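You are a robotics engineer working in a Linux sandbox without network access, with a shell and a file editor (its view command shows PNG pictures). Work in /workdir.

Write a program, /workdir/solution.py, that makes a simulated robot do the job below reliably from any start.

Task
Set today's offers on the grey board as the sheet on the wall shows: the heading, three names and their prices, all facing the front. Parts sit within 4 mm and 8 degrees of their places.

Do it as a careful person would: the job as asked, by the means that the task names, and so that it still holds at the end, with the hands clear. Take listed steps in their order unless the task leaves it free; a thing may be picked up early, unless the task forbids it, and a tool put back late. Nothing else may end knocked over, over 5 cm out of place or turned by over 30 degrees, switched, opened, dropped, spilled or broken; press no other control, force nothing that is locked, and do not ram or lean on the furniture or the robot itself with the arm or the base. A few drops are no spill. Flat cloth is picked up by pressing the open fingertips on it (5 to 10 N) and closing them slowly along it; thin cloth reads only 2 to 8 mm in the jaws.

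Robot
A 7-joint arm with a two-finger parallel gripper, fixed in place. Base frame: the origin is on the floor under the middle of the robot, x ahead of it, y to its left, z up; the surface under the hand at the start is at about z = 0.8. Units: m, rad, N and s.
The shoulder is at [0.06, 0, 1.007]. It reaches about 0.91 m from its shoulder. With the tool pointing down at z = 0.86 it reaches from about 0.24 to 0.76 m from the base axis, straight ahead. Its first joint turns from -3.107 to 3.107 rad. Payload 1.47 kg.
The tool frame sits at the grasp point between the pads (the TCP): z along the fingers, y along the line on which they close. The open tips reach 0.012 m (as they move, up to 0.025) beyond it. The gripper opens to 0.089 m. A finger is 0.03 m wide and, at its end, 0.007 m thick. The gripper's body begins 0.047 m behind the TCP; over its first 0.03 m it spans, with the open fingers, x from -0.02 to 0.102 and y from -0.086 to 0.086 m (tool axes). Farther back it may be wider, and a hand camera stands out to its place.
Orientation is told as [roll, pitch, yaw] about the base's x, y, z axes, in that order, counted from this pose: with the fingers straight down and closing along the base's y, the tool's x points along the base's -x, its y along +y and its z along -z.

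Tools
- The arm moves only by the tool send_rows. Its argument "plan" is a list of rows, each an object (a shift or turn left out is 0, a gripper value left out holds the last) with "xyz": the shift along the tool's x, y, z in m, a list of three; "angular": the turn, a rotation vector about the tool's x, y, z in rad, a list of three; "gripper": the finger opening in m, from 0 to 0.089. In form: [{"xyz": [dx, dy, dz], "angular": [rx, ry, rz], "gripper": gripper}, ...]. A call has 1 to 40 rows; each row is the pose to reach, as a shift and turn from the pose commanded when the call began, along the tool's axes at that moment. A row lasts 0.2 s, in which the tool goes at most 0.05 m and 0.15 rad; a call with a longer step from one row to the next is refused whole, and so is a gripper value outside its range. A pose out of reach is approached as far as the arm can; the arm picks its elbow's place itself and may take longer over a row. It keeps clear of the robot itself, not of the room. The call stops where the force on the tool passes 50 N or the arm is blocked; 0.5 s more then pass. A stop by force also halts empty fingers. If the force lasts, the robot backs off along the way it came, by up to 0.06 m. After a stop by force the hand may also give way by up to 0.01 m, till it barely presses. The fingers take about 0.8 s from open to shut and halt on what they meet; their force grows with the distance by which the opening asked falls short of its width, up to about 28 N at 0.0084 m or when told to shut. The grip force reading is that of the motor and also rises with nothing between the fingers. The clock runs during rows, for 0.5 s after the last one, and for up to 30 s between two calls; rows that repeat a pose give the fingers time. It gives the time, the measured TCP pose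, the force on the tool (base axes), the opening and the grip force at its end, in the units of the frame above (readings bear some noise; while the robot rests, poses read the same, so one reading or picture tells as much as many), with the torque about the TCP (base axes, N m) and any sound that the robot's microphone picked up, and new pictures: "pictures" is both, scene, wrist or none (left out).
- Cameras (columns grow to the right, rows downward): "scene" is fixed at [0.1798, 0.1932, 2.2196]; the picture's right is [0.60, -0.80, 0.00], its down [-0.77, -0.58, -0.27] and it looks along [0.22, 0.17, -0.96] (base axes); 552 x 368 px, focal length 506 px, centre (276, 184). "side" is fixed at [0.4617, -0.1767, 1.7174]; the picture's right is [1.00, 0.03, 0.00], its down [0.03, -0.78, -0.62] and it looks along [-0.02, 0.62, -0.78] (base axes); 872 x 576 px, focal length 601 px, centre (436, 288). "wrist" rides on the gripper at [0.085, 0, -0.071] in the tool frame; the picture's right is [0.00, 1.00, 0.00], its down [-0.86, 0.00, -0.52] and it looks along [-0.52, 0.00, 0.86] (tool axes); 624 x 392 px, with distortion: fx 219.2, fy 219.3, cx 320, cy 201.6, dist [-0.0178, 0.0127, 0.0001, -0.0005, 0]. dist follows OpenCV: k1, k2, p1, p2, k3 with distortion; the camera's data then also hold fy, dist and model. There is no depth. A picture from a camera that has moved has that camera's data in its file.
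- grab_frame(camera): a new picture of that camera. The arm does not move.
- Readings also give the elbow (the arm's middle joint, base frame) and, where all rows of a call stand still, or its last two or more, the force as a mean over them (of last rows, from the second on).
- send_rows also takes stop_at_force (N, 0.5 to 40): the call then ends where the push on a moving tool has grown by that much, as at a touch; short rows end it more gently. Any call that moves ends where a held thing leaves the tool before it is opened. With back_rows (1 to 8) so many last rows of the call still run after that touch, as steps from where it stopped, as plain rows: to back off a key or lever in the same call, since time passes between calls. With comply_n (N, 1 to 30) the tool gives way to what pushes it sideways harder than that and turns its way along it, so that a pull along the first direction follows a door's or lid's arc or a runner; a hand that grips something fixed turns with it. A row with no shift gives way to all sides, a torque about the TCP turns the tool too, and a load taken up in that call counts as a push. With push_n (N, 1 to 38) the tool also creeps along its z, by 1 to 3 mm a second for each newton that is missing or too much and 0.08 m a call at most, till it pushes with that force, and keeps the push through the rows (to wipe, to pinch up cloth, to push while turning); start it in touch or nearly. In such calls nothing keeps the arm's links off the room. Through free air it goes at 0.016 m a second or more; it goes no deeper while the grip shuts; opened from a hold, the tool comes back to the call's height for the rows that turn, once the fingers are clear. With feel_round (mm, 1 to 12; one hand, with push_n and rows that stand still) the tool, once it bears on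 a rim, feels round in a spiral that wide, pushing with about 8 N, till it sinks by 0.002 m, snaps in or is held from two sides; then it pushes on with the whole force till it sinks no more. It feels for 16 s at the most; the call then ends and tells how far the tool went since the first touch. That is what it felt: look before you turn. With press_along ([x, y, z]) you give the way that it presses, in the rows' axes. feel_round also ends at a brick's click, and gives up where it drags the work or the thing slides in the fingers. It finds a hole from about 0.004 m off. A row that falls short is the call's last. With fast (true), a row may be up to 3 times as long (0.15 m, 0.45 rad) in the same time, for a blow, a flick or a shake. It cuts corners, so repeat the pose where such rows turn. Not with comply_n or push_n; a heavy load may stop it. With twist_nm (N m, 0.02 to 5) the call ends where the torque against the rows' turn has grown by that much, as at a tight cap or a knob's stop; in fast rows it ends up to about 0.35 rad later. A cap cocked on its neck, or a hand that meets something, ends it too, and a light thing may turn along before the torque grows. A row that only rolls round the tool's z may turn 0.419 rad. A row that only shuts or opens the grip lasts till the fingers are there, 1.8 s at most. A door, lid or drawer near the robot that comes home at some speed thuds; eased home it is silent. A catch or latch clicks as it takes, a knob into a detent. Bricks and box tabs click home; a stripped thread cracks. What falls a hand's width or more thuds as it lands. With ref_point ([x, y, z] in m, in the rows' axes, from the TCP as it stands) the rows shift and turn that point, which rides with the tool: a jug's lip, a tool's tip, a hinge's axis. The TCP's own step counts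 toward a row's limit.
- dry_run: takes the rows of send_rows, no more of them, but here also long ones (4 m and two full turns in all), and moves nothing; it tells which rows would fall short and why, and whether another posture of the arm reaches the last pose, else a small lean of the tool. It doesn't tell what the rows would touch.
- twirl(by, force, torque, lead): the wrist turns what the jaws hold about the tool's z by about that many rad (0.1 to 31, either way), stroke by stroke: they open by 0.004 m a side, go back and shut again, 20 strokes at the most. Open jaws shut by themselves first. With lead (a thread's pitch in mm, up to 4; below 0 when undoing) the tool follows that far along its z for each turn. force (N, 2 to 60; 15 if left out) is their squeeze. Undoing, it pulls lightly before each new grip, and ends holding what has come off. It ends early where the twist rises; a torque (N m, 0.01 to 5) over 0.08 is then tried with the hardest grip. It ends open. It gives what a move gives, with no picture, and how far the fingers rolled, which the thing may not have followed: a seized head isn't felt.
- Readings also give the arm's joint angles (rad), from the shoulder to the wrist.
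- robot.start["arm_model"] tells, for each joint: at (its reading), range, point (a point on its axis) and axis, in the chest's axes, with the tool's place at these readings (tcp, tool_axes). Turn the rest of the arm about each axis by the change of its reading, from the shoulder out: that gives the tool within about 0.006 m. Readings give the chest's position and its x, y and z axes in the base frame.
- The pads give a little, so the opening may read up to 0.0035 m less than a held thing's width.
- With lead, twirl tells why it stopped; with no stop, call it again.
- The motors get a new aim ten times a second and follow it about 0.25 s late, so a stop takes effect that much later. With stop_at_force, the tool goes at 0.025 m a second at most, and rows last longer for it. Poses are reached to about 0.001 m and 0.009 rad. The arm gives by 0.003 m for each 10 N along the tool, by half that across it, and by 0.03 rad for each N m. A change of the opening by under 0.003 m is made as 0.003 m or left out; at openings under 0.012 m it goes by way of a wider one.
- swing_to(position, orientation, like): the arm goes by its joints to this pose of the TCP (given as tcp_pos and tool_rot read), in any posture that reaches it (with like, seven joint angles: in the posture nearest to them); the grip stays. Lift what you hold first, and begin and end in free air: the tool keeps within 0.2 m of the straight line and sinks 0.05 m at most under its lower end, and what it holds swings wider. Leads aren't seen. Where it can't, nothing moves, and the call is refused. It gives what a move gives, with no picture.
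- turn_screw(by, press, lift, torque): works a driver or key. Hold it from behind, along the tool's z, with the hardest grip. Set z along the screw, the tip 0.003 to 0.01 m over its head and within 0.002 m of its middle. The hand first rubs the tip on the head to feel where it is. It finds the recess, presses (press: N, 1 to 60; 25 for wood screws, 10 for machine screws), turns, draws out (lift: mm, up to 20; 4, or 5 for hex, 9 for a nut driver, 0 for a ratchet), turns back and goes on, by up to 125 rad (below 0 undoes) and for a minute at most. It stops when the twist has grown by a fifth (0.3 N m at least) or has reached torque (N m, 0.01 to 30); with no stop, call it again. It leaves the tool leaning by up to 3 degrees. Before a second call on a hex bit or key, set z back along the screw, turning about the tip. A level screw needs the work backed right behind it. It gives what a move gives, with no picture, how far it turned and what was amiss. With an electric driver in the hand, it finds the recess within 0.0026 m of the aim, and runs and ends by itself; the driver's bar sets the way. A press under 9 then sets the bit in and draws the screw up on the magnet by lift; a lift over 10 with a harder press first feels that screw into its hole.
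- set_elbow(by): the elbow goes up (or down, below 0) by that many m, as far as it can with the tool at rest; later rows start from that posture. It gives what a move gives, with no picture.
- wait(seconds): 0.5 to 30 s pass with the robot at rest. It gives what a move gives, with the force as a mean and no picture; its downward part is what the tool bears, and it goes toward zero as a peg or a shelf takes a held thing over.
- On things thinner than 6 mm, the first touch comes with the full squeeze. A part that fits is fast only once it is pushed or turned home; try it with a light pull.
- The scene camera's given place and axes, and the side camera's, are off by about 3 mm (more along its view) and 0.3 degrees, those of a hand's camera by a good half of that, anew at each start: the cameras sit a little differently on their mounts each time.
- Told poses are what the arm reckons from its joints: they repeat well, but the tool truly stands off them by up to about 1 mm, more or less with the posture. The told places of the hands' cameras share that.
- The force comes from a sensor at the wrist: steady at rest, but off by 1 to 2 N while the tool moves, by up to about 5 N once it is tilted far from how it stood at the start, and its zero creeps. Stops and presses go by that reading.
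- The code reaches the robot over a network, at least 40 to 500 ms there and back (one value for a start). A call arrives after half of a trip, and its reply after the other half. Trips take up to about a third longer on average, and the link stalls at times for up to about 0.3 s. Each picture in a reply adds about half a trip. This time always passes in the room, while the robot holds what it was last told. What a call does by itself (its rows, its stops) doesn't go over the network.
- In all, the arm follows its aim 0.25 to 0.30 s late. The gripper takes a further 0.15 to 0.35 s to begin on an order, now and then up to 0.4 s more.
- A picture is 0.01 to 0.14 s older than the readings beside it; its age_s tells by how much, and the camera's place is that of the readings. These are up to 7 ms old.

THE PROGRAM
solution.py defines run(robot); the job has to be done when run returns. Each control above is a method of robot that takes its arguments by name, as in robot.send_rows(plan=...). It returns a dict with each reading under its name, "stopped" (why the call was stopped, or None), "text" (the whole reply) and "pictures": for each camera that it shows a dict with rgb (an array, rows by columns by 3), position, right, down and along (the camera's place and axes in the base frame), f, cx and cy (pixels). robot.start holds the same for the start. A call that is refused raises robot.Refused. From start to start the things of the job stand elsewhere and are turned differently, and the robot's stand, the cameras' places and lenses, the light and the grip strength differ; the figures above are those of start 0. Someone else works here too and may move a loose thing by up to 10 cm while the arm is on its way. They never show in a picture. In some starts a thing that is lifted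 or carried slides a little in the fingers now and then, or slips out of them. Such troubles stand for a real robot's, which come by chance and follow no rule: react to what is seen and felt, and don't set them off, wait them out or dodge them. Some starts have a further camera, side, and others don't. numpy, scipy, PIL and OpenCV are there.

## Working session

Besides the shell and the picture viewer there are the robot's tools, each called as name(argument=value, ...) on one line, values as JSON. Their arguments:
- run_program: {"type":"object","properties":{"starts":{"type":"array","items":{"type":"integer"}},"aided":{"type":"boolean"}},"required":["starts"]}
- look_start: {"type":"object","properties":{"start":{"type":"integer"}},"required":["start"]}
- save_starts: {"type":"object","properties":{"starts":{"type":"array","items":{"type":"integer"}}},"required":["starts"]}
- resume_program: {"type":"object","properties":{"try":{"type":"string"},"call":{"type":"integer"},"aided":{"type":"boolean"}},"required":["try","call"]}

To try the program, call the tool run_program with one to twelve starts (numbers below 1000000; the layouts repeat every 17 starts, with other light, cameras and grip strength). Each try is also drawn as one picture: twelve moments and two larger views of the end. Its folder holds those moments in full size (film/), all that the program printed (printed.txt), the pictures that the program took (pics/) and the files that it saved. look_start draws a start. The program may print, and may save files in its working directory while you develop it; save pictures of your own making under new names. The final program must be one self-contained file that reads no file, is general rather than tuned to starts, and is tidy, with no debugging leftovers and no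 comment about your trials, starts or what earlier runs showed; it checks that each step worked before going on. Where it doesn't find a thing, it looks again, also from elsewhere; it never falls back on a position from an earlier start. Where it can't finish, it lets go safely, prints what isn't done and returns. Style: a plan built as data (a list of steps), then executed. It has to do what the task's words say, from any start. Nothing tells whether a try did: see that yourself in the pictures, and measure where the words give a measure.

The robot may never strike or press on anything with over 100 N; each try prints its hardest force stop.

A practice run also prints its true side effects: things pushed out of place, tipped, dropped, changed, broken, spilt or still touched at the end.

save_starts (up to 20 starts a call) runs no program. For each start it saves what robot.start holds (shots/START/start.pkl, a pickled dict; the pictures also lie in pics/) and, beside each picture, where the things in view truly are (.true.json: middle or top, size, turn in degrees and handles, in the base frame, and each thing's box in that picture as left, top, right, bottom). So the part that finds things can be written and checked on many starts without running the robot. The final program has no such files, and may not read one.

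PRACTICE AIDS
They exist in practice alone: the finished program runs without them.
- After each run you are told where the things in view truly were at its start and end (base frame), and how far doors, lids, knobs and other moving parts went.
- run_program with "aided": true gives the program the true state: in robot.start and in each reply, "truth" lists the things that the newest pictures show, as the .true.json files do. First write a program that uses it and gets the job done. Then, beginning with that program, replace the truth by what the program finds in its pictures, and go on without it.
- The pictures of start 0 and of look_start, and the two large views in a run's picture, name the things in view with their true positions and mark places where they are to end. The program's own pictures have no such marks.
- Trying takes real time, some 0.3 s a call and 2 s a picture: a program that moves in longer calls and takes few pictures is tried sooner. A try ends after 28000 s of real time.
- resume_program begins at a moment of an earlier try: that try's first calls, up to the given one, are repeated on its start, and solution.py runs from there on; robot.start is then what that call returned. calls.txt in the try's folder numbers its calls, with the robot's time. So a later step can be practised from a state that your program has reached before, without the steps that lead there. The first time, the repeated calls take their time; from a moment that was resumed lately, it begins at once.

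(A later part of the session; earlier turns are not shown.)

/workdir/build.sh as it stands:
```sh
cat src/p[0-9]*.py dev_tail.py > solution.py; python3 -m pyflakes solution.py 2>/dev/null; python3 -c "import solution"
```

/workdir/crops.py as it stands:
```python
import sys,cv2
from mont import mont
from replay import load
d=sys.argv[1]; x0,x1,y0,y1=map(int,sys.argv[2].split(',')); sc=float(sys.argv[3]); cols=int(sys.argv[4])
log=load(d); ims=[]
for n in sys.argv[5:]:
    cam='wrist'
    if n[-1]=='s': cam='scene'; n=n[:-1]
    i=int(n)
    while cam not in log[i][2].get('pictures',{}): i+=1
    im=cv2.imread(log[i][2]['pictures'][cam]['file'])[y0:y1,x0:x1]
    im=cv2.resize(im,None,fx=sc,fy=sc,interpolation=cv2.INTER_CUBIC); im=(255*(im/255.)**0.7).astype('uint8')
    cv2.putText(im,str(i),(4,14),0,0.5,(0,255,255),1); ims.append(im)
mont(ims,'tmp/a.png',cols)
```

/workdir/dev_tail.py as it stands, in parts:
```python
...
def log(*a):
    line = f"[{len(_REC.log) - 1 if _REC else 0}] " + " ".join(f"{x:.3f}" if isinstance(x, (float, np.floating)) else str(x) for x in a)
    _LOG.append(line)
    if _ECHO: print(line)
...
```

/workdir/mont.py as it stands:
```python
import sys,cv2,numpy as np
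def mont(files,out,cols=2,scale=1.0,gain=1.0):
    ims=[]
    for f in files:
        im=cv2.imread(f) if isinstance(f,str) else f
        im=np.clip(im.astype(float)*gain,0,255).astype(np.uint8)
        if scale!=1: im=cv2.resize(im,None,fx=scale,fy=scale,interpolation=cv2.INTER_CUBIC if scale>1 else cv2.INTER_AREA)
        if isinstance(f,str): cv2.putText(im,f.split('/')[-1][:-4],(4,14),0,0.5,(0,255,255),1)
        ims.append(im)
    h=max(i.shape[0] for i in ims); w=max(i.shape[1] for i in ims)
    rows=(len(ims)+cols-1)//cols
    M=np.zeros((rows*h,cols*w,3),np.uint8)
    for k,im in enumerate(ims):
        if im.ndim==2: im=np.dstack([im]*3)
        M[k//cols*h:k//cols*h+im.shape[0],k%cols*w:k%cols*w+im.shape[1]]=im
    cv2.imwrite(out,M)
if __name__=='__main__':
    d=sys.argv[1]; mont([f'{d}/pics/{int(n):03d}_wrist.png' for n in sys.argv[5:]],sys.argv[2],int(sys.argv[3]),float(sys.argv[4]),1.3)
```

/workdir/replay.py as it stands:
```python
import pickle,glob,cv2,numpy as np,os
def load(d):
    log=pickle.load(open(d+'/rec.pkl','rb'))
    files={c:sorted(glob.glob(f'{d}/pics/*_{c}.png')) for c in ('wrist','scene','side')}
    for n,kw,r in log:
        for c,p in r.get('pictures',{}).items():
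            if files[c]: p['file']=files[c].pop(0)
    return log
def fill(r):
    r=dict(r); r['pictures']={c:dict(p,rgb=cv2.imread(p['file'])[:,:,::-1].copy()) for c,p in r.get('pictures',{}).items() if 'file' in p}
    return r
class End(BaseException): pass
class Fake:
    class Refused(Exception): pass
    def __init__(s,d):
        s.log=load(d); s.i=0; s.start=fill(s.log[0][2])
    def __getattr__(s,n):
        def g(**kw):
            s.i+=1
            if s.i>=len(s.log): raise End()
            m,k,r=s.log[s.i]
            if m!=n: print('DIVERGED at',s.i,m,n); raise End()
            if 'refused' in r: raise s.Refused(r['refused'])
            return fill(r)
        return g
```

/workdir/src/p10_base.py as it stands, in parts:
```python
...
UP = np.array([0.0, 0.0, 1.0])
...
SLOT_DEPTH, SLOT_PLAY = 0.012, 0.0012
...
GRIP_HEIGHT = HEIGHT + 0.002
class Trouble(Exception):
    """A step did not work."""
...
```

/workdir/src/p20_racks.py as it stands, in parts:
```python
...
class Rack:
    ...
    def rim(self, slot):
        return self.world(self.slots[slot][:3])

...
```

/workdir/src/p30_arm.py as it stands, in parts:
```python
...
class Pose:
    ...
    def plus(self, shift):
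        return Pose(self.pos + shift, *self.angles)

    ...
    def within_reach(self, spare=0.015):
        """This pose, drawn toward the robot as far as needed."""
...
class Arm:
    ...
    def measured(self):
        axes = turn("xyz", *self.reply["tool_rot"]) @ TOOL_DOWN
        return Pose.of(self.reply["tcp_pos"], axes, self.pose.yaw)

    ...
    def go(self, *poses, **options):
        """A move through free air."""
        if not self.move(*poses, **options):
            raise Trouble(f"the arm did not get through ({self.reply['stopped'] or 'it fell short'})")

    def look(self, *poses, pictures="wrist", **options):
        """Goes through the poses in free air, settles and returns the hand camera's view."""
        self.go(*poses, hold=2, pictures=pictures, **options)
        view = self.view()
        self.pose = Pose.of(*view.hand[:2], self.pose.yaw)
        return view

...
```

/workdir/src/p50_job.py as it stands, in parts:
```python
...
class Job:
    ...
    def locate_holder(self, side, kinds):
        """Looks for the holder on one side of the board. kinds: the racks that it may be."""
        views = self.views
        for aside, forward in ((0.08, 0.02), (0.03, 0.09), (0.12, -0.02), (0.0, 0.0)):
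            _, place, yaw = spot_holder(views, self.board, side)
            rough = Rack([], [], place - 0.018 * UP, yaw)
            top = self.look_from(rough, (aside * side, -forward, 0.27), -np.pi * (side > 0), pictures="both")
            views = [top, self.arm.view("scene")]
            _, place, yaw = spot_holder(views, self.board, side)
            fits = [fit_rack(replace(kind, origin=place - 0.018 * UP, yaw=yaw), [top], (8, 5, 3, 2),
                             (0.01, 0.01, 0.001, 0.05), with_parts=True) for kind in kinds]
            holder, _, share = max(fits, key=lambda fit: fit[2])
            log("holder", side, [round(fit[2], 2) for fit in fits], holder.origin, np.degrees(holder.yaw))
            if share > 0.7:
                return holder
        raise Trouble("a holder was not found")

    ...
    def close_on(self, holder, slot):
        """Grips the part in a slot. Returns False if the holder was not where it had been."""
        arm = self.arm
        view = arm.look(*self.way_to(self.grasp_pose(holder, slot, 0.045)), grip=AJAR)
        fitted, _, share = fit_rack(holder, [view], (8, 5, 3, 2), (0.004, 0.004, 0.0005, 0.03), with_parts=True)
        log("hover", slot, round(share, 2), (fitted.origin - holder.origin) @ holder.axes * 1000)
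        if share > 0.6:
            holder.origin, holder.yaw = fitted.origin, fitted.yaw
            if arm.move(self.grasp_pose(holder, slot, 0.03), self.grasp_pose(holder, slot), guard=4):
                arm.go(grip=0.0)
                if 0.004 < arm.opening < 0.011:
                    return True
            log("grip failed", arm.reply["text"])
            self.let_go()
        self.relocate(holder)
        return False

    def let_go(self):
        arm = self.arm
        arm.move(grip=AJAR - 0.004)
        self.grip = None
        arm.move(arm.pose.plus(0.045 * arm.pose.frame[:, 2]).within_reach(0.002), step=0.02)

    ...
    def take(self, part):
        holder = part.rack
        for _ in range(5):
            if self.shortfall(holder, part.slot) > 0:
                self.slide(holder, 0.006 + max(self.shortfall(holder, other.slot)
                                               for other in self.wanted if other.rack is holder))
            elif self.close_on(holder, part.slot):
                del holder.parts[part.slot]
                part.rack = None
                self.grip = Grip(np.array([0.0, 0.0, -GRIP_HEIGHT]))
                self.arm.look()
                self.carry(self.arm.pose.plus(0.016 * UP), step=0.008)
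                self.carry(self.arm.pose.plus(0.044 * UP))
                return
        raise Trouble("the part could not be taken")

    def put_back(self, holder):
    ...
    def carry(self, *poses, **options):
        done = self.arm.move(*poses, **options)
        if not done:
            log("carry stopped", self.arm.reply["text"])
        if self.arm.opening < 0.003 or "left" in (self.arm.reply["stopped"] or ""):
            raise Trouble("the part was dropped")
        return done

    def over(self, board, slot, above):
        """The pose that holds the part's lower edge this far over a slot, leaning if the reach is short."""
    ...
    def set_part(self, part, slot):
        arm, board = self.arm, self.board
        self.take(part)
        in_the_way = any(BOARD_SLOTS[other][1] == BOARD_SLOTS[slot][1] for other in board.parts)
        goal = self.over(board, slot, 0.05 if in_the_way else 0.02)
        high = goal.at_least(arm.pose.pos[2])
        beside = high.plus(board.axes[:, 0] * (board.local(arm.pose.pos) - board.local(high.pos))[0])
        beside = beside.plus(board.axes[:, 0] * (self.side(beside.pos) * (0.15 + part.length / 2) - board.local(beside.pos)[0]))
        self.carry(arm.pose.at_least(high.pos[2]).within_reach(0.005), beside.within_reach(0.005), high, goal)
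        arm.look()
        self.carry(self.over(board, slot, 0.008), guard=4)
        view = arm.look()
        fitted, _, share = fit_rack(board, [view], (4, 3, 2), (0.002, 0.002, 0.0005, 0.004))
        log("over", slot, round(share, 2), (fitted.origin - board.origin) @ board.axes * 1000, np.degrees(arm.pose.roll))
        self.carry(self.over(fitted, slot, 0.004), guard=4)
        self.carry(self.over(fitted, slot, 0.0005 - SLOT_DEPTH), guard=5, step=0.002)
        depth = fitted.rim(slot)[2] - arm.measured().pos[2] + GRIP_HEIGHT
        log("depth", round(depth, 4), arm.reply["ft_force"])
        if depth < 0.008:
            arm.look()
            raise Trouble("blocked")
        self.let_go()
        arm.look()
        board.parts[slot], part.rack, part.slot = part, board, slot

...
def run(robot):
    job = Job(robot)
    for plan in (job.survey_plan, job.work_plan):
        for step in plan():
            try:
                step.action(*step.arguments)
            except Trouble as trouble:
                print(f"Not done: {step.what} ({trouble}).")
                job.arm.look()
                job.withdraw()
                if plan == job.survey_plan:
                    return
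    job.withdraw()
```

```bash
cd /workdir; python3 - <<'E'
s=open('src/p50_job.py').read()
s=s.replace('''                arm.go(grip=0.0)
''','''                arm.go(grip=0.0, pictures="wrist")
''')
s=s.replace('''                self.arm.look()
                self.carry(self.arm.pose.plus(0.016 * UP), step=0.008)
                self.carry(self.arm.pose.plus(0.044 * UP))
''','''                self.carry(*(self.arm.pose.plus(height * UP) for height in (0.006, 0.016, 0.035, 0.06)))
''')
s=s.replace('''high, goal)
        arm.look()
        self.carry(self.over(board, slot, 0.008), guard=4)
        view = arm.look()
''','''high, goal)
        self.carry(self.over(board, slot, 0.008), guard=4, hold=1, pictures="wrist")
        view = arm.view()
''')
s=s.replace('''        self.carry(self.over(fitted, slot, 0.004), guard=4)
        self.carry(self.over(fitted, slot, 0.0005 - SLOT_DEPTH), guard=5, step=0.002)
''','''        if not self.carry(self.over(fitted, slot, 0.004), self.over(fitted, slot, 0.0005 - SLOT_DEPTH), guard=5, step=0.003):
            self.carry(self.over(fitted, slot, 0.0005 - SLOT_DEPTH), guard=6, step=0.002)
''')
s=s.replace('''            arm.look()
            raise Trouble("blocked")
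        self.let_go()
        arm.look()
''','''            arm.look()
            self.carry(arm.pose.plus(0.008 * UP), hold=1, pictures="wrist")
            self.carry(self.over(fitted, slot, 0.0005 - SLOT_DEPTH), guard=6, step=0.002)
            log("depth again", fitted.rim(slot)[2] - arm.measured().pos[2] + GRIP_HEIGHT)
        self.let_go(pictures="wrist")
''')
s=s.replace('''    def let_go(self):''','''    def let_go(self, **options):''').replace("within_reach(0.002), step=0.02)","within_reach(0.002), step=0.025, hold=1, **options)")
s=s.replace('''log("carry stopped", self.arm.reply["text"])''','''log("carry stopped", self.arm.reply["stopped"], self.arm.opening, self.arm.reply["ft_force"], self.arm.reply["text"].split("\\n")[-1])''')
s=s.replace('''                job.arm.look()
''','''                log("TROUBLE", step.what, trouble)
                job.arm.look(pictures="both")
''')
s=s.replace('''        if self.arm.opening < 0.003 or "left" in (self.arm.reply["stopped"] or ""):''','''        if self.arm.opening < 0.003 or (not done and "guard" not in options and self.arm.reply["stopped"]):''')
s=s.replace("[round(fit[2], 2) for fit in fits]","np.array([fit[2] for fit in fits])")
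open('src/p50_job.py','w').write(s)
E
sh build.sh
```

```text
(no output)
```

run_program(starts=[1,2,3,4,5,7], aided=true)

```text
start 1: the program ran to its end; ended at 388 s after 165 calls; force stops 0; side effects: none; picture: runs/008_start1/film.png
truly, at the start (base frame, m): heading plate middle [0.353, 0.651, 0.83], turned -40.0 degrees; noodle name plate middle [0.285, 0.572, 0.83], turned -40.0 degrees; number seven tile middle [0.595, 0.225, 0.83], turned -42.0 degrees; number eight tile middle [0.551, 0.176, 0.83], turned -42.0 degrees; number zero tile middle [0.598, 0.133, 0.83], turned -42.0 degrees; salt name plate middle [0.218, 0.493, 0.83], turned -40.0 degrees; number eight tile middle [0.687, 0.231, 0.83], turned -42.0 degrees; number two tile middle [0.734, 0.188, 0.83], turned -42.0 degrees; number five tile middle [0.646, 0.09, 0.83], turned -42.0 degrees; vinegar name plate middle [0.319, 0.612, 0.83], turned -40.0 degrees; number seven tile middle [0.731, 0.28, 0.83], turned -42.0 degrees; number four tile middle [0.684, 0.323, 0.83], turned -42.0 degrees; number zero tile middle [0.64, 0.274, 0.83], turned -42.0 degrees; offers board middle [0.504, 0.433, 0.851], turned -45.0 degrees; number three tile middle [0.643, 0.182, 0.83], turned -42.0 degrees; number tile holder middle [0.665, 0.206, 0.809], turned -42.0 degrees
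truly, at the end (base frame, m): heading plate middle [0.562, 0.492, 0.914], turned -45.0 degrees; noodle name plate middle [0.483, 0.492, 0.888], turned -45.0 degrees; number seven tile middle [0.461, 0.359, 0.836], turned -45.0 degrees; number eight tile middle [0.564, 0.412, 0.888], turned -45.0 degrees; number zero tile middle [0.51, 0.31, 0.836], turned -45.0 degrees; salt name plate middle [0.445, 0.454, 0.862], turned -45.0 degrees; number eight tile middle [0.5, 0.398, 0.862], turned -45.0 degrees; number two tile middle [0.525, 0.373, 0.862], turned -45.0 degrees; number five tile middle [0.549, 0.349, 0.862], turned -45.0 degrees; vinegar name plate middle [0.406, 0.414, 0.836], turned -45.0 degrees; number seven tile middle [0.539, 0.437, 0.888], turned -45.0 degrees; number four tile middle [0.486, 0.334, 0.836], turned -45.0 degrees; number zero tile middle [0.589, 0.387, 0.888], turned -45.0 degrees; offers board middle [0.504, 0.433, 0.851], turned -45.0 degrees; polenta name plate middle [0.254, 0.534, 0.83], turned -40.0 degrees; number three tile middle [0.643, 0.181, 0.83], turned -42.0 degrees
real s 494 cpu 13

start 2: the program ran to its end; ended at 415 s after 147 calls; force stops 0; side effects: none; picture: runs/008_start2/film.png
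truly, at the start (base frame, m): heading plate middle [0.392, 0.591, 0.83], turned -54.0 degrees; noodle name plate middle [0.308, 0.53, 0.83], turned -54.0 degrees; number seven tile middle [0.574, 0.162, 0.83], turned -47.0 degrees; number eight tile middle [0.526, 0.117, 0.83], turned -47.0 degrees; number zero tile middle [0.569, 0.07, 0.83], turned -47.0 degrees; salt name plate middle [0.224, 0.468, 0.83], turned -54.0 degrees; number eight tile middle [0.665, 0.161, 0.83], turned -47.0 degrees; number two tile middle [0.709, 0.115, 0.83], turned -47.0 degrees; number five tile middle [0.613, 0.024, 0.83], turned -47.0 degrees; vinegar name plate middle [0.35, 0.56, 0.83], turned -54.0 degrees; number seven tile middle [0.713, 0.206, 0.83], turned -47.0 degrees; number four tile middle [0.669, 0.253, 0.83], turned -47.0 degrees; number zero tile middle [0.622, 0.208, 0.83], turned -47.0 degrees; polenta name plate middle [0.266, 0.499, 0.83], turned -54.0 degrees; name plate holder middle [0.308, 0.53, 0.809], turned -54.0 degrees; offers board middle [0.504, 0.362, 0.851], turned -45.0 degrees
truly, at the end (base frame, m): heading plate middle [0.562, 0.42, 0.914], turned -45.0 degrees; noodle name plate middle [0.484, 0.422, 0.888], turned -45.0 degrees; number seven tile middle [0.539, 0.366, 0.888], turned -45.0 degrees; number eight tile middle [0.563, 0.341, 0.888], turned -45.0 degrees; number zero tile middle [0.511, 0.239, 0.836], turned -45.0 degrees; salt name plate middle [0.445, 0.383, 0.862], turned -45.0 degrees; number eight tile middle [0.5, 0.327, 0.862], turned -45.0 degrees; number two tile middle [0.524, 0.303, 0.862], turned -45.0 degrees; number five tile middle [0.55, 0.277, 0.862], turned -45.0 degrees; vinegar name plate middle [0.406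, 0.343, 0.836], turned -45.0 degrees; number seven tile middle [0.461, 0.288, 0.836], turned -45.0 degrees; number four tile middle [0.486, 0.263, 0.836], turned -45.0 degrees; number zero tile middle [0.588, 0.317, 0.888], turned -45.0 degrees; offers board middle [0.504, 0.362, 0.851], turned -45.0 degrees; number three tile middle [0.617, 0.115, 0.83], turned -47.0 degrees; polenta name plate middle [0.266, 0.499, 0.83], turned -54.0 degrees
real s 531 cpu 13

start 3: the program ran to its end; ended at 394 s after 145 calls; force stops 0; side effects: none; picture: runs/008_start3/film.png
truly, at the start (base frame, m): heading plate middle [0.347, 0.524, 0.83], turned -46.0 degrees; noodle name plate middle [0.272, 0.452, 0.83], turned -46.0 degrees; number seven tile middle [0.591, 0.09, 0.83], turned -49.0 degrees; number eight tile middle [0.541, 0.047, 0.83], turned -49.0 degrees; number zero tile middle [0.583, -0.002, 0.83], turned -49.0 degrees; salt name plate middle [0.197, 0.38, 0.83], turned -46.0 degrees; number eight tile middle [0.683, 0.084, 0.83], turned -49.0 degrees; number two tile middle [0.725, 0.036, 0.83], turned -49.0 degrees; number five tile middle [0.625, -0.05, 0.83], turned -49.0 degrees; vinegar name plate middle [0.309, 0.488, 0.83], turned -46.0 degrees; number seven tile middle [0.733, 0.127, 0.83], turned -49.0 degrees; number four tile middle [0.692, 0.176, 0.83], turned -49.0 degrees; number zero tile middle [0.641, 0.133, 0.83], turned -49.0 degrees; offers board middle [0.468, 0.256, 0.851], turned -45.0 degrees
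truly, at the end (base frame, m): heading plate middle [0.526, 0.315, 0.914], turned -45.0 degrees; noodle name plate middle [0.448, 0.315, 0.888], turned -45.0 degrees; number seven tile middle [0.504, 0.26, 0.888], turned -45.0 degrees; number eight tile middle [0.528, 0.236, 0.888], turned -45.0 degrees; number zero tile middle [0.553, 0.211, 0.888], turned -45.0 degrees; salt name plate middle [0.409, 0.277, 0.862], turned -45.0 degrees; number eight tile middle [0.464, 0.222, 0.862], turned -45.0 degrees; number two tile middle [0.489, 0.197, 0.862], turned -45.0 degrees; number five tile middle [0.514, 0.172, 0.862], turned -45.0 degrees; vinegar name plate middle [0.371, 0.237, 0.836], turned -45.0 degrees; number seven tile middle [0.425, 0.183, 0.836], turned -45.0 degrees; number four tile middle [0.451, 0.158, 0.836], turned -45.0 degrees; number zero tile middle [0.475, 0.133, 0.836], turned -45.0 degrees; offers board middle [0.468, 0.256, 0.851], turned -45.0 degrees; number three tile middle [0.633, 0.041, 0.83], turned -49.0 degrees; polenta name plate middle [0.234, 0.416, 0.83], turned -46.0 degrees
real s 501 cpu 13

start 4: the program ran to its end; ended at 398 s after 159 calls; force stops 0; side effects: none; picture: runs/008_start4/film.png
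truly, at the start (base frame, m): heading plate middle [0.454, 0.54, 0.83], turned -42.0 degrees; noodle name plate middle [0.385, 0.463, 0.83], turned -42.0 degrees; number seven tile middle [0.672, 0.121, 0.83], turned -55.0 degrees; number eight tile middle [0.617, 0.084, 0.83], turned -55.0 degrees; number zero tile middle [0.653, 0.031, 0.83], turned -55.0 degrees; salt name plate middle [0.315, 0.385, 0.83], turned -42.0 degrees; number eight tile middle [0.762, 0.106, 0.83], turned -55.0 degrees; number two tile middle [0.799, 0.053, 0.83], turned -55.0 degrees; number five tile middle [0.69, -0.022, 0.83], turned -55.0 degrees; vinegar name plate middle [0.419, 0.502, 0.83], turned -42.0 degrees; number seven tile middle [0.817, 0.143, 0.83], turned -55.0 degrees; number four tile middle [0.78, 0.196, 0.83], turned -55.0 degrees; number zero tile middle [0.726, 0.159, 0.83], turned -55.0 degrees
truly, at the end (base frame, m): heading plate middle [0.632, 0.35, 0.914], turned -45.0 degrees; noodle name plate middle [0.554, 0.351, 0.888], turned -45.0 degrees; number seven tile middle [0.61, 0.295, 0.888], turned -45.0 degrees; number eight tile middle [0.571, 0.257, 0.862], turned -45.0 degrees; number zero tile middle [0.659, 0.246, 0.888], turned -45.0 degrees; salt name plate middle [0.516, 0.312, 0.862], turned -45.0 degrees; number eight tile middle [0.634, 0.27, 0.888], turned -45.0 degrees; number two tile middle [0.595, 0.232, 0.862], turned -45.0 degrees; number five tile middle [0.62, 0.207, 0.862], turned -45.0 degrees; vinegar name plate middle [0.477, 0.273, 0.836], turned -45.0 degrees; number seven tile middle [0.532, 0.218, 0.836], turned -45.0 degrees; number four tile middle [0.557, 0.193, 0.836], turned -45.0 degrees; number zero tile middle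 [0.581, 0.168, 0.836], turned -45.0 degrees; offers board middle [0.575, 0.292, 0.851], turned -45.0 degrees; number three tile middle [0.708, 0.068, 0.83], turned -55.0 degrees; polenta name plate middle [0.35, 0.424, 0.83], turned -42.0 degrees
real s 518 cpu 13

start 5: the program ran to its end; ended at 387 s after 170 calls; force stops 0; side effects: none; picture: runs/008_start5/film.png
truly, at the start (base frame, m): heading plate middle [0.365, 0.553, 0.83], turned -46.0 degrees; noodle name plate middle [0.29, 0.481, 0.83], turned -46.0 degrees; number seven tile middle [0.581, 0.111, 0.83], turned -47.0 degrees; number eight tile middle [0.533, 0.066, 0.83], turned -47.0 degrees; number zero tile middle [0.577, 0.019, 0.83], turned -47.0 degrees; salt name plate middle [0.216, 0.408, 0.83], turned -46.0 degrees; number eight tile middle [0.673, 0.109, 0.83], turned -47.0 degrees; number two tile middle [0.717, 0.062, 0.83], turned -47.0 degrees; number five tile middle [0.621, -0.028, 0.83], turned -47.0 degrees; vinegar name plate middle [0.328, 0.517, 0.83], turned -46.0 degrees; number seven tile middle [0.722, 0.154, 0.83], turned -47.0 degrees; number four tile middle [0.678, 0.201, 0.83], turned -47.0 degrees; number zero tile middle [0.63, 0.156, 0.83], turned -47.0 degrees; offers board middle [0.468, 0.256, 0.851], turned -45.0 degrees; polenta name plate middle [0.253, 0.444, 0.83], turned -46.0 degrees; name plate holder middle [0.29, 0.481, 0.809], turned -46.0 degrees
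truly, at the end (base frame, m): heading plate middle [0.529, 0.313, 0.92], turned -45.0 degrees; noodle name plate middle [0.451, 0.313, 0.894], turned -45.0 degrees; number seven tile middle [0.504, 0.26, 0.888], turned -45.0 degrees; number eight tile middle [0.528, 0.235, 0.888], turned -45.0 degrees; number zero tile middle [0.475, 0.133, 0.836], turned -45.0 degrees; salt name plate middle [0.41, 0.276, 0.862], turned -45.0 degrees; number eight tile middle [0.464, 0.222, 0.862], turned -45.0 degrees; number two tile middle [0.49, 0.196, 0.862], turned -45.0 degrees; number five tile middle [0.514, 0.172, 0.862], turned -45.0 degrees; vinegar name plate middle [0.371, 0.237, 0.836], turned -45.0 degrees; number seven tile middle [0.426, 0.183, 0.836], turned -45.0 degrees; number four tile middle [0.45, 0.158, 0.836], turned -45.0 degrees; number zero tile middle [0.552, 0.211, 0.888], turned -45.0 degrees; offers board middle [0.468, 0.256, 0.851], turned -45.0 degrees; number three tile middle [0.625, 0.063, 0.83], turned -47.0 degrees; number tile holder middle [0.649, 0.086, 0.809], turned -47.0 degrees
real s 519 cpu 13

start 7: the program ran to its end; ended at 380 s after 162 calls; force stops 0; side effects: none; picture: runs/008_start7/film.png
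truly, at the start (base frame, m): heading plate middle [0.278, 0.685, 0.83], turned -42.0 degrees; noodle name plate middle [0.208, 0.607, 0.83], turned -42.0 degrees; number seven tile middle [0.488, 0.21, 0.83], turned -52.0 degrees; number eight tile middle [0.436, 0.169, 0.83], turned -52.0 degrees; number zero tile middle [0.475, 0.119, 0.83], turned -52.0 degrees; salt name plate middle [0.139, 0.53, 0.83], turned -42.0 degrees; number eight tile middle [0.579, 0.201, 0.83], turned -52.0 degrees; number two tile middle [0.619, 0.151, 0.83], turned -52.0 degrees; number five tile middle [0.515, 0.069, 0.83], turned -52.0 degrees; vinegar name plate middle [0.243, 0.646, 0.83], turned -42.0 degrees; number seven tile middle [0.631, 0.242, 0.83], turned -52.0 degrees; number four tile middle [0.591, 0.292, 0.83], turned -52.0 degrees; number zero tile middle [0.539, 0.251, 0.83], turned -52.0 degrees; offers board middle [0.398, 0.398, 0.851], turned -45.0 degrees; polenta name plate middle [0.174, 0.569, 0.83], turned -42.0 degrees; name plate holder middle [0.208, 0.607, 0.809], turned -42.0 degrees
truly, at the end (base frame, m): heading plate middle [0.456, 0.456, 0.914], turned -45.0 degrees; noodle name plate middle [0.378, 0.457, 0.888], turned -45.0 degrees; number seven tile middle [0.355, 0.324, 0.836], turned -45.0 degrees; number eight tile middle [0.394, 0.363, 0.862], turned -45.0 degrees; number zero tile middle [0.405, 0.275, 0.836], turned -45.0 degrees; salt name plate middle [0.339, 0.417, 0.862], turned -45.0 degrees; number eight tile middle [0.458, 0.377, 0.888], turned -45.0 degrees; number two tile middle [0.419, 0.338, 0.862], turned -45.0 degrees; number five tile middle [0.443, 0.313, 0.862], turned -45.0 degrees; vinegar name plate middle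 [0.241, 0.644, 0.836], turned -42.0 degrees; number seven tile middle [0.433, 0.402, 0.888], turned -45.0 degrees; number four tile middle [0.38, 0.299, 0.836], turned -45.0 degrees; number zero tile middle [0.482, 0.352, 0.888], turned -45.0 degrees; offers board middle [0.398, 0.398, 0.851], turned -45.0 degrees; number three tile middle [0.527, 0.16, 0.83], turned -52.0 degrees; polenta name plate middle [0.173, 0.569, 0.83], turned -42.0 degrees
Not done: set name 3 (the part was dropped).
real s 515 cpu 15
```

```bash
cd /workdir; cat > slides.py <<'E'
import sys,numpy as np
from replay import *
from scipy.spatial.transform import Rotation as Rot
np.set_printoptions(precision=1,suppress=True,linewidth=200)
def held(r):
    tr=r.get('truth'); 
    if not tr: return None
    if isinstance(tr,dict): tr=tr['things']
    F=Rot.from_euler('xyz',r['tool_rot']).as_matrix(); p=np.array(r['tcp_pos'])
    t=min(tr,key=lambda t:np.linalg.norm(np.array(t['centre'])-p+F[:,2]*0.026))
    return t,(np.array(t['centre'])-p)@F*1000+[0,0,26]
if __name__=='__main__':
  for d in sys.argv[1:]:
    log=load(d); print(d)
    for i,(n,k,r) in enumerate(log):
        if 'wrist' in r.get('pictures',{}) and r['opening']<0.012:
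            h=held(r)
            if h and (np.abs(h[1]).max()>1.8 or h[0]['tilt']>0): print(' ',i,h[0]['name'],h[1],h[0]['tilt'],r['opening'],round(r['tcp_pos'][2],3))
E
python3 slides.py runs/008_*; grep -h "stopped\|TROUBLE\|again\|failed" runs/008_start5/log.txt runs/008_start7/log.txt | cut -c1-260; grep -c "stopped" runs/008_*/log.txt
```

```text
runs/008_start1
  28 heading plate [0.5 0.3 1. ] 3 0.0079 0.959
  34 noodle name plate [0.6 1.1 0.9] 1 0.0079 0.855
  37 noodle name plate [0.8 0.5 1.1] 1 0.0079 0.933
  64 number three tile [-0.6 -0.3  1.2] 1 0.0079 0.855
  70 number seven tile [-1.5 -0.5  1.3] 1 0.0079 0.855
  73 number seven tile [-1.1 -0.9  1.9] 0 0.0079 0.933
  79 number eight tile [-2.6 -0.3  1. ] 0 0.0079 0.855
  88 number zero tile [-1.2 -0.2  0.5] 1 0.0079 0.856
  97 number eight tile [-1.1 -0.4  0.6] 1 0.0079 0.855
  106 number two tile [-0.6 -0.2  0.6] 1 0.0079 0.855
runs/008_start2
  28 noodle name plate [-0.2 -0.4  0.1] 1 0.0081 0.856
  79 number zero tile [ 0.7  0.3 -0.9] 1 0.0081 0.857
  114 number five tile [ 0.2 -0.3 -4.5] 0 0.0081 0.908
runs/008_start3
  46 vinegar name plate [ 0.6 -0.2 -0.5] 1 0.0081 0.857
  83 number eight tile [ 0.1 -0.1  0.5] 1 0.0081 0.856
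runs/008_start4
  23 heading plate [-0.7 -0.4 -3.8] 0 0.0081 0.959
  26 heading plate [-0.1 -0.1 -4. ] 0 0.0081 0.944
  27 heading plate [-0.5 -0.5 -3.9] 0 0.0081 0.947
  33 noodle name plate [ 0.5 -0.   1. ] 1 0.0081 0.855
  57 vinegar name plate [-0.1 -0.3  1.9] 0 0.0081 0.871
  74 number three tile [0.3 0.3 1.9] 0 0.0081 0.854
  80 number eight tile [0.3 0.1 1.9] 0 0.0081 0.854
  83 number eight tile [ 0.7 -0.   1.8] 0 0.0081 0.933
  92 number zero tile [ 0.5 -0.5 -2.3] 0 0.0081 0.933
  125 number seven tile [1.  0.2 1.2] 1 0.0081 0.855
  143 number zero tile [1.5 0.2 0.6] 1 0.0081 0.855
runs/008_start5
  19 noodle name plate [0.2 0.1 1.3] 1 0.008 0.855
  25 heading plate [ 1.9 -0.6  0.8] 1 0.008 0.855
  28 heading plate [ 2.1 -0.4  0.5] 0 0.008 0.96
  31 heading plate [2.  0.8 0.3] 0 0.008 0.951
  32 heading plate [2.4 0.3 0.4] 0 0.008 0.959
  38 noodle name plate [ 2.5 -0.2  0.6] 1 0.008 0.855
  41 noodle name plate [2.1 0.1 0.9] 0 0.008 0.933
  44 noodle name plate [ 2.4 -0.2  0.6] 0 0.008 0.925
  45 noodle name plate [ 2.5 -0.1  0.7] 0 0.008 0.932
  71 number seven tile [-0.1 -0.3  2. ] 0 0.008 0.854
  102 number eight tile [ 1.  -0.3  0.5] 1 0.008 0.856
  156 number zero tile [ 0.6  0.  -1.6] 1 0.008 0.882
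runs/008_start7
  55 vinegar name plate [-1.3 -0.4 -0.1] 1 0.008 0.856
  57 vinegar name plate [  0.5  -2.5 -55.1] 10 0.0 0.917
[29] carry stopped stopped in row 6: the force on the tool changed by as much as was asked; the commanded pose now lies on the row's line, as far along as the tool got 0.008 [0.3, -0.1, 0.5] stopped in row 6: the force on the tool changed by as much as was ask
[30] carry stopped stopped in row 4: the force on the tool changed by as much as was asked; the commanded pose now lies on the row's line, as far along as the tool got 0.008 [0.0, 0.1, 0.4] stopped in row 4: the force on the tool changed by as much as was aske
[33] carry stopped stopped in row 8: the force on the tool changed by as much as was asked; the commanded pose now lies on the row's line, as far along as the tool got 0.008 [0.3, -0.4, 1.3] stopped in row 8: the force on the tool changed by as much as was ask
[33] depth again 0.000
[42] carry stopped stopped in row 6: the force on the tool changed by as much as was asked; the commanded pose now lies on the row's line, as far along as the tool got 0.008 [0.4, -0.1, 1.1] stopped in row 6: the force on the tool changed by as much as was ask
[43] carry stopped stopped in row 4: the force on the tool changed by as much as was asked; the commanded pose now lies on the row's line, as far along as the tool got 0.008 [0.3, -0.4, 1.9] stopped in row 4: the force on the tool changed by as much as was ask
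[46] carry stopped stopped in row 8: the force on the tool changed by as much as was asked; the commanded pose now lies on the row's line, as far along as the tool got 0.008 [0.5, -0.7, 1.3] stopped in row 8: the force on the tool changed by as much as was ask
[46] depth again 0.000
[55] carry stopped stopped in row 7: the force on the tool changed by as much as was asked; the commanded pose now lies on the row's line, as far along as the tool got 0.008 [-0.1, -0.4, -0.4] stopped in row 7: the force on the tool changed by as much as was a
[84] carry stopped stopped in row 7: the force on the tool changed by as much as was asked; the commanded pose now lies on the row's line, as far along as the tool got 0.008 [0.1, -0.5, 0.6] stopped in row 7: the force on the tool changed by as much as was ask
[85] carry stopped stopped in row 4: the force on the tool changed by as much as was asked; the commanded pose now lies on the row's line, as far along as the tool got 0.008 [0.1, -0.5, 0.5] stopped in row 4: the force on the tool changed by as much as was ask
[88] depth again 0.012
[115] carry stopped stopped in row 7: the force on the tool changed by as much as was asked; the commanded pose now lies on the row's line, as far along as the tool got 0.008 [0.2, -0.6, 0.1] stopped in row 7: the force on the tool changed by as much as was as
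[125] carry stopped stopped in row 7: the force on the tool changed by as much as was asked; the commanded pose now lies on the row's line, as far along as the tool got 0.008 [0.5, -0.6, -0.1] stopped in row 7: the force on the tool changed by as much as was a
[135] carry stopped stopped in row 7: the force on the tool changed by as much as was asked; the commanded pose now lies on the row's line, as far along as the tool got 0.008 [0.9, -1.2, 1.1] stopped in row 7: the force on the tool changed by as much as was as
[136] carry stopped stopped in row 3: the force on the tool changed by as much as was asked; the commanded pose now lies on the row's line, as far along as the tool got 0.008 [1.0, -0.7, 1.1] stopped in row 3: the force on the tool changed by as much as was as
[139] depth again 0.011
[56] carry stopped stopped in row 4: the held thing left the tool; the commanded pose is now the measured one 0.000 [-0.2, -0.3, -0.4] stopped in row 4: the held thing left the tool; the commanded pose is now the measured one
[56] TROUBLE set name 3 the part was dropped
[68] carry stopped stopped in row 6: the force on the tool changed by as much as was asked; the commanded pose now lies on the row's line, as far along as the tool got 0.008 [-0.4, -0.2, 0.3] stopped in row 6: the force on the tool changed by as much as was as
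[87] carry stopped stopped in row 7: the force on the tool changed by as much as was asked; the commanded pose now lies on the row's line, as far along as the tool got 0.008 [-0.4, -0.1, 0.0] stopped in row 7: the force on the tool changed by as much as was as
[115] carry stopped stopped in row 6: the force on the tool changed by as much as was asked; the commanded pose now lies on the row's line, as far along as the tool got 0.008 [-0.6, -0.2, 0.6] stopped in row 6: the force on the tool changed by as much as was a
[125] carry stopped stopped in row 6: the force on the tool changed by as much as was asked; the commanded pose now lies on the row's line, as far along as the tool got 0.008 [-0.5, 0.0, 0.2] stopped in row 6: the force on the tool changed by as much as was as
[126] carry stopped stopped in row 4: the force on the tool changed by as much as was asked; the commanded pose now lies on the row's line, as far along as the tool got 0.008 [-0.4, 0.1, -0.3] stopped in row 4: the force on the tool changed by as much as was a
[129] depth again 0.012
[138] carry stopped stopped in row 6: the force on the tool changed by as much as was asked; the commanded pose now lies on the row's line, as far along as the tool got 0.008 [-0.3, 0.0, 0.4] stopped in row 6: the force on the tool changed by as much as was as
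[139] carry stopped stopped in row 3: the force on the tool changed by as much as was asked; the commanded pose now lies on the row's line, as far along as the tool got 0.008 [-0.4, 0.0, 0.6] stopped in row 3: the force on the tool changed by as much as was as
[142] depth again 0.012
runs/008_start1/log.txt:2
runs/008_start2/log.txt:7
runs/008_start3/log.txt:6
runs/008_start4/log.txt:5
runs/008_start5/log.txt:13
runs/008_start7/log.txt:8
```

```bash
cd /workdir; python3 - <<'E'
import cv2
from mont import mont
from replay import load
ims=[]
for d,ns in (('008_start2',(105,111,114)),('008_start4',(83,89,92)),('008_start5',(74,84,135)),('008_start7',(67,125,138)),('008_start1',(73,82)),('008_start3',(86,95))):
    log=load('runs/'+d)
    for i in ns:
        while 'wrist' not in log[i][2].get('pictures',{}): i-=1
        im=cv2.imread(log[i][2]['pictures']['wrist']['file'])[175:325,298:342]
        im=cv2.resize(im,None,fx=4,fy=4,interpolation=cv2.INTER_CUBIC); im=(255*(im/255.)**0.6).astype('uint8')
        cv2.putText(im,d[-1]+':'+str(i),(4,14),0,0.5,(0,255,255),1); ims.append(im)
mont(ims,'tmp/b.png',8)
E
python3 crops.py runs/008_start7 0,624,0,392 1 2 53 55 57 58
```

```text
(no output)
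```

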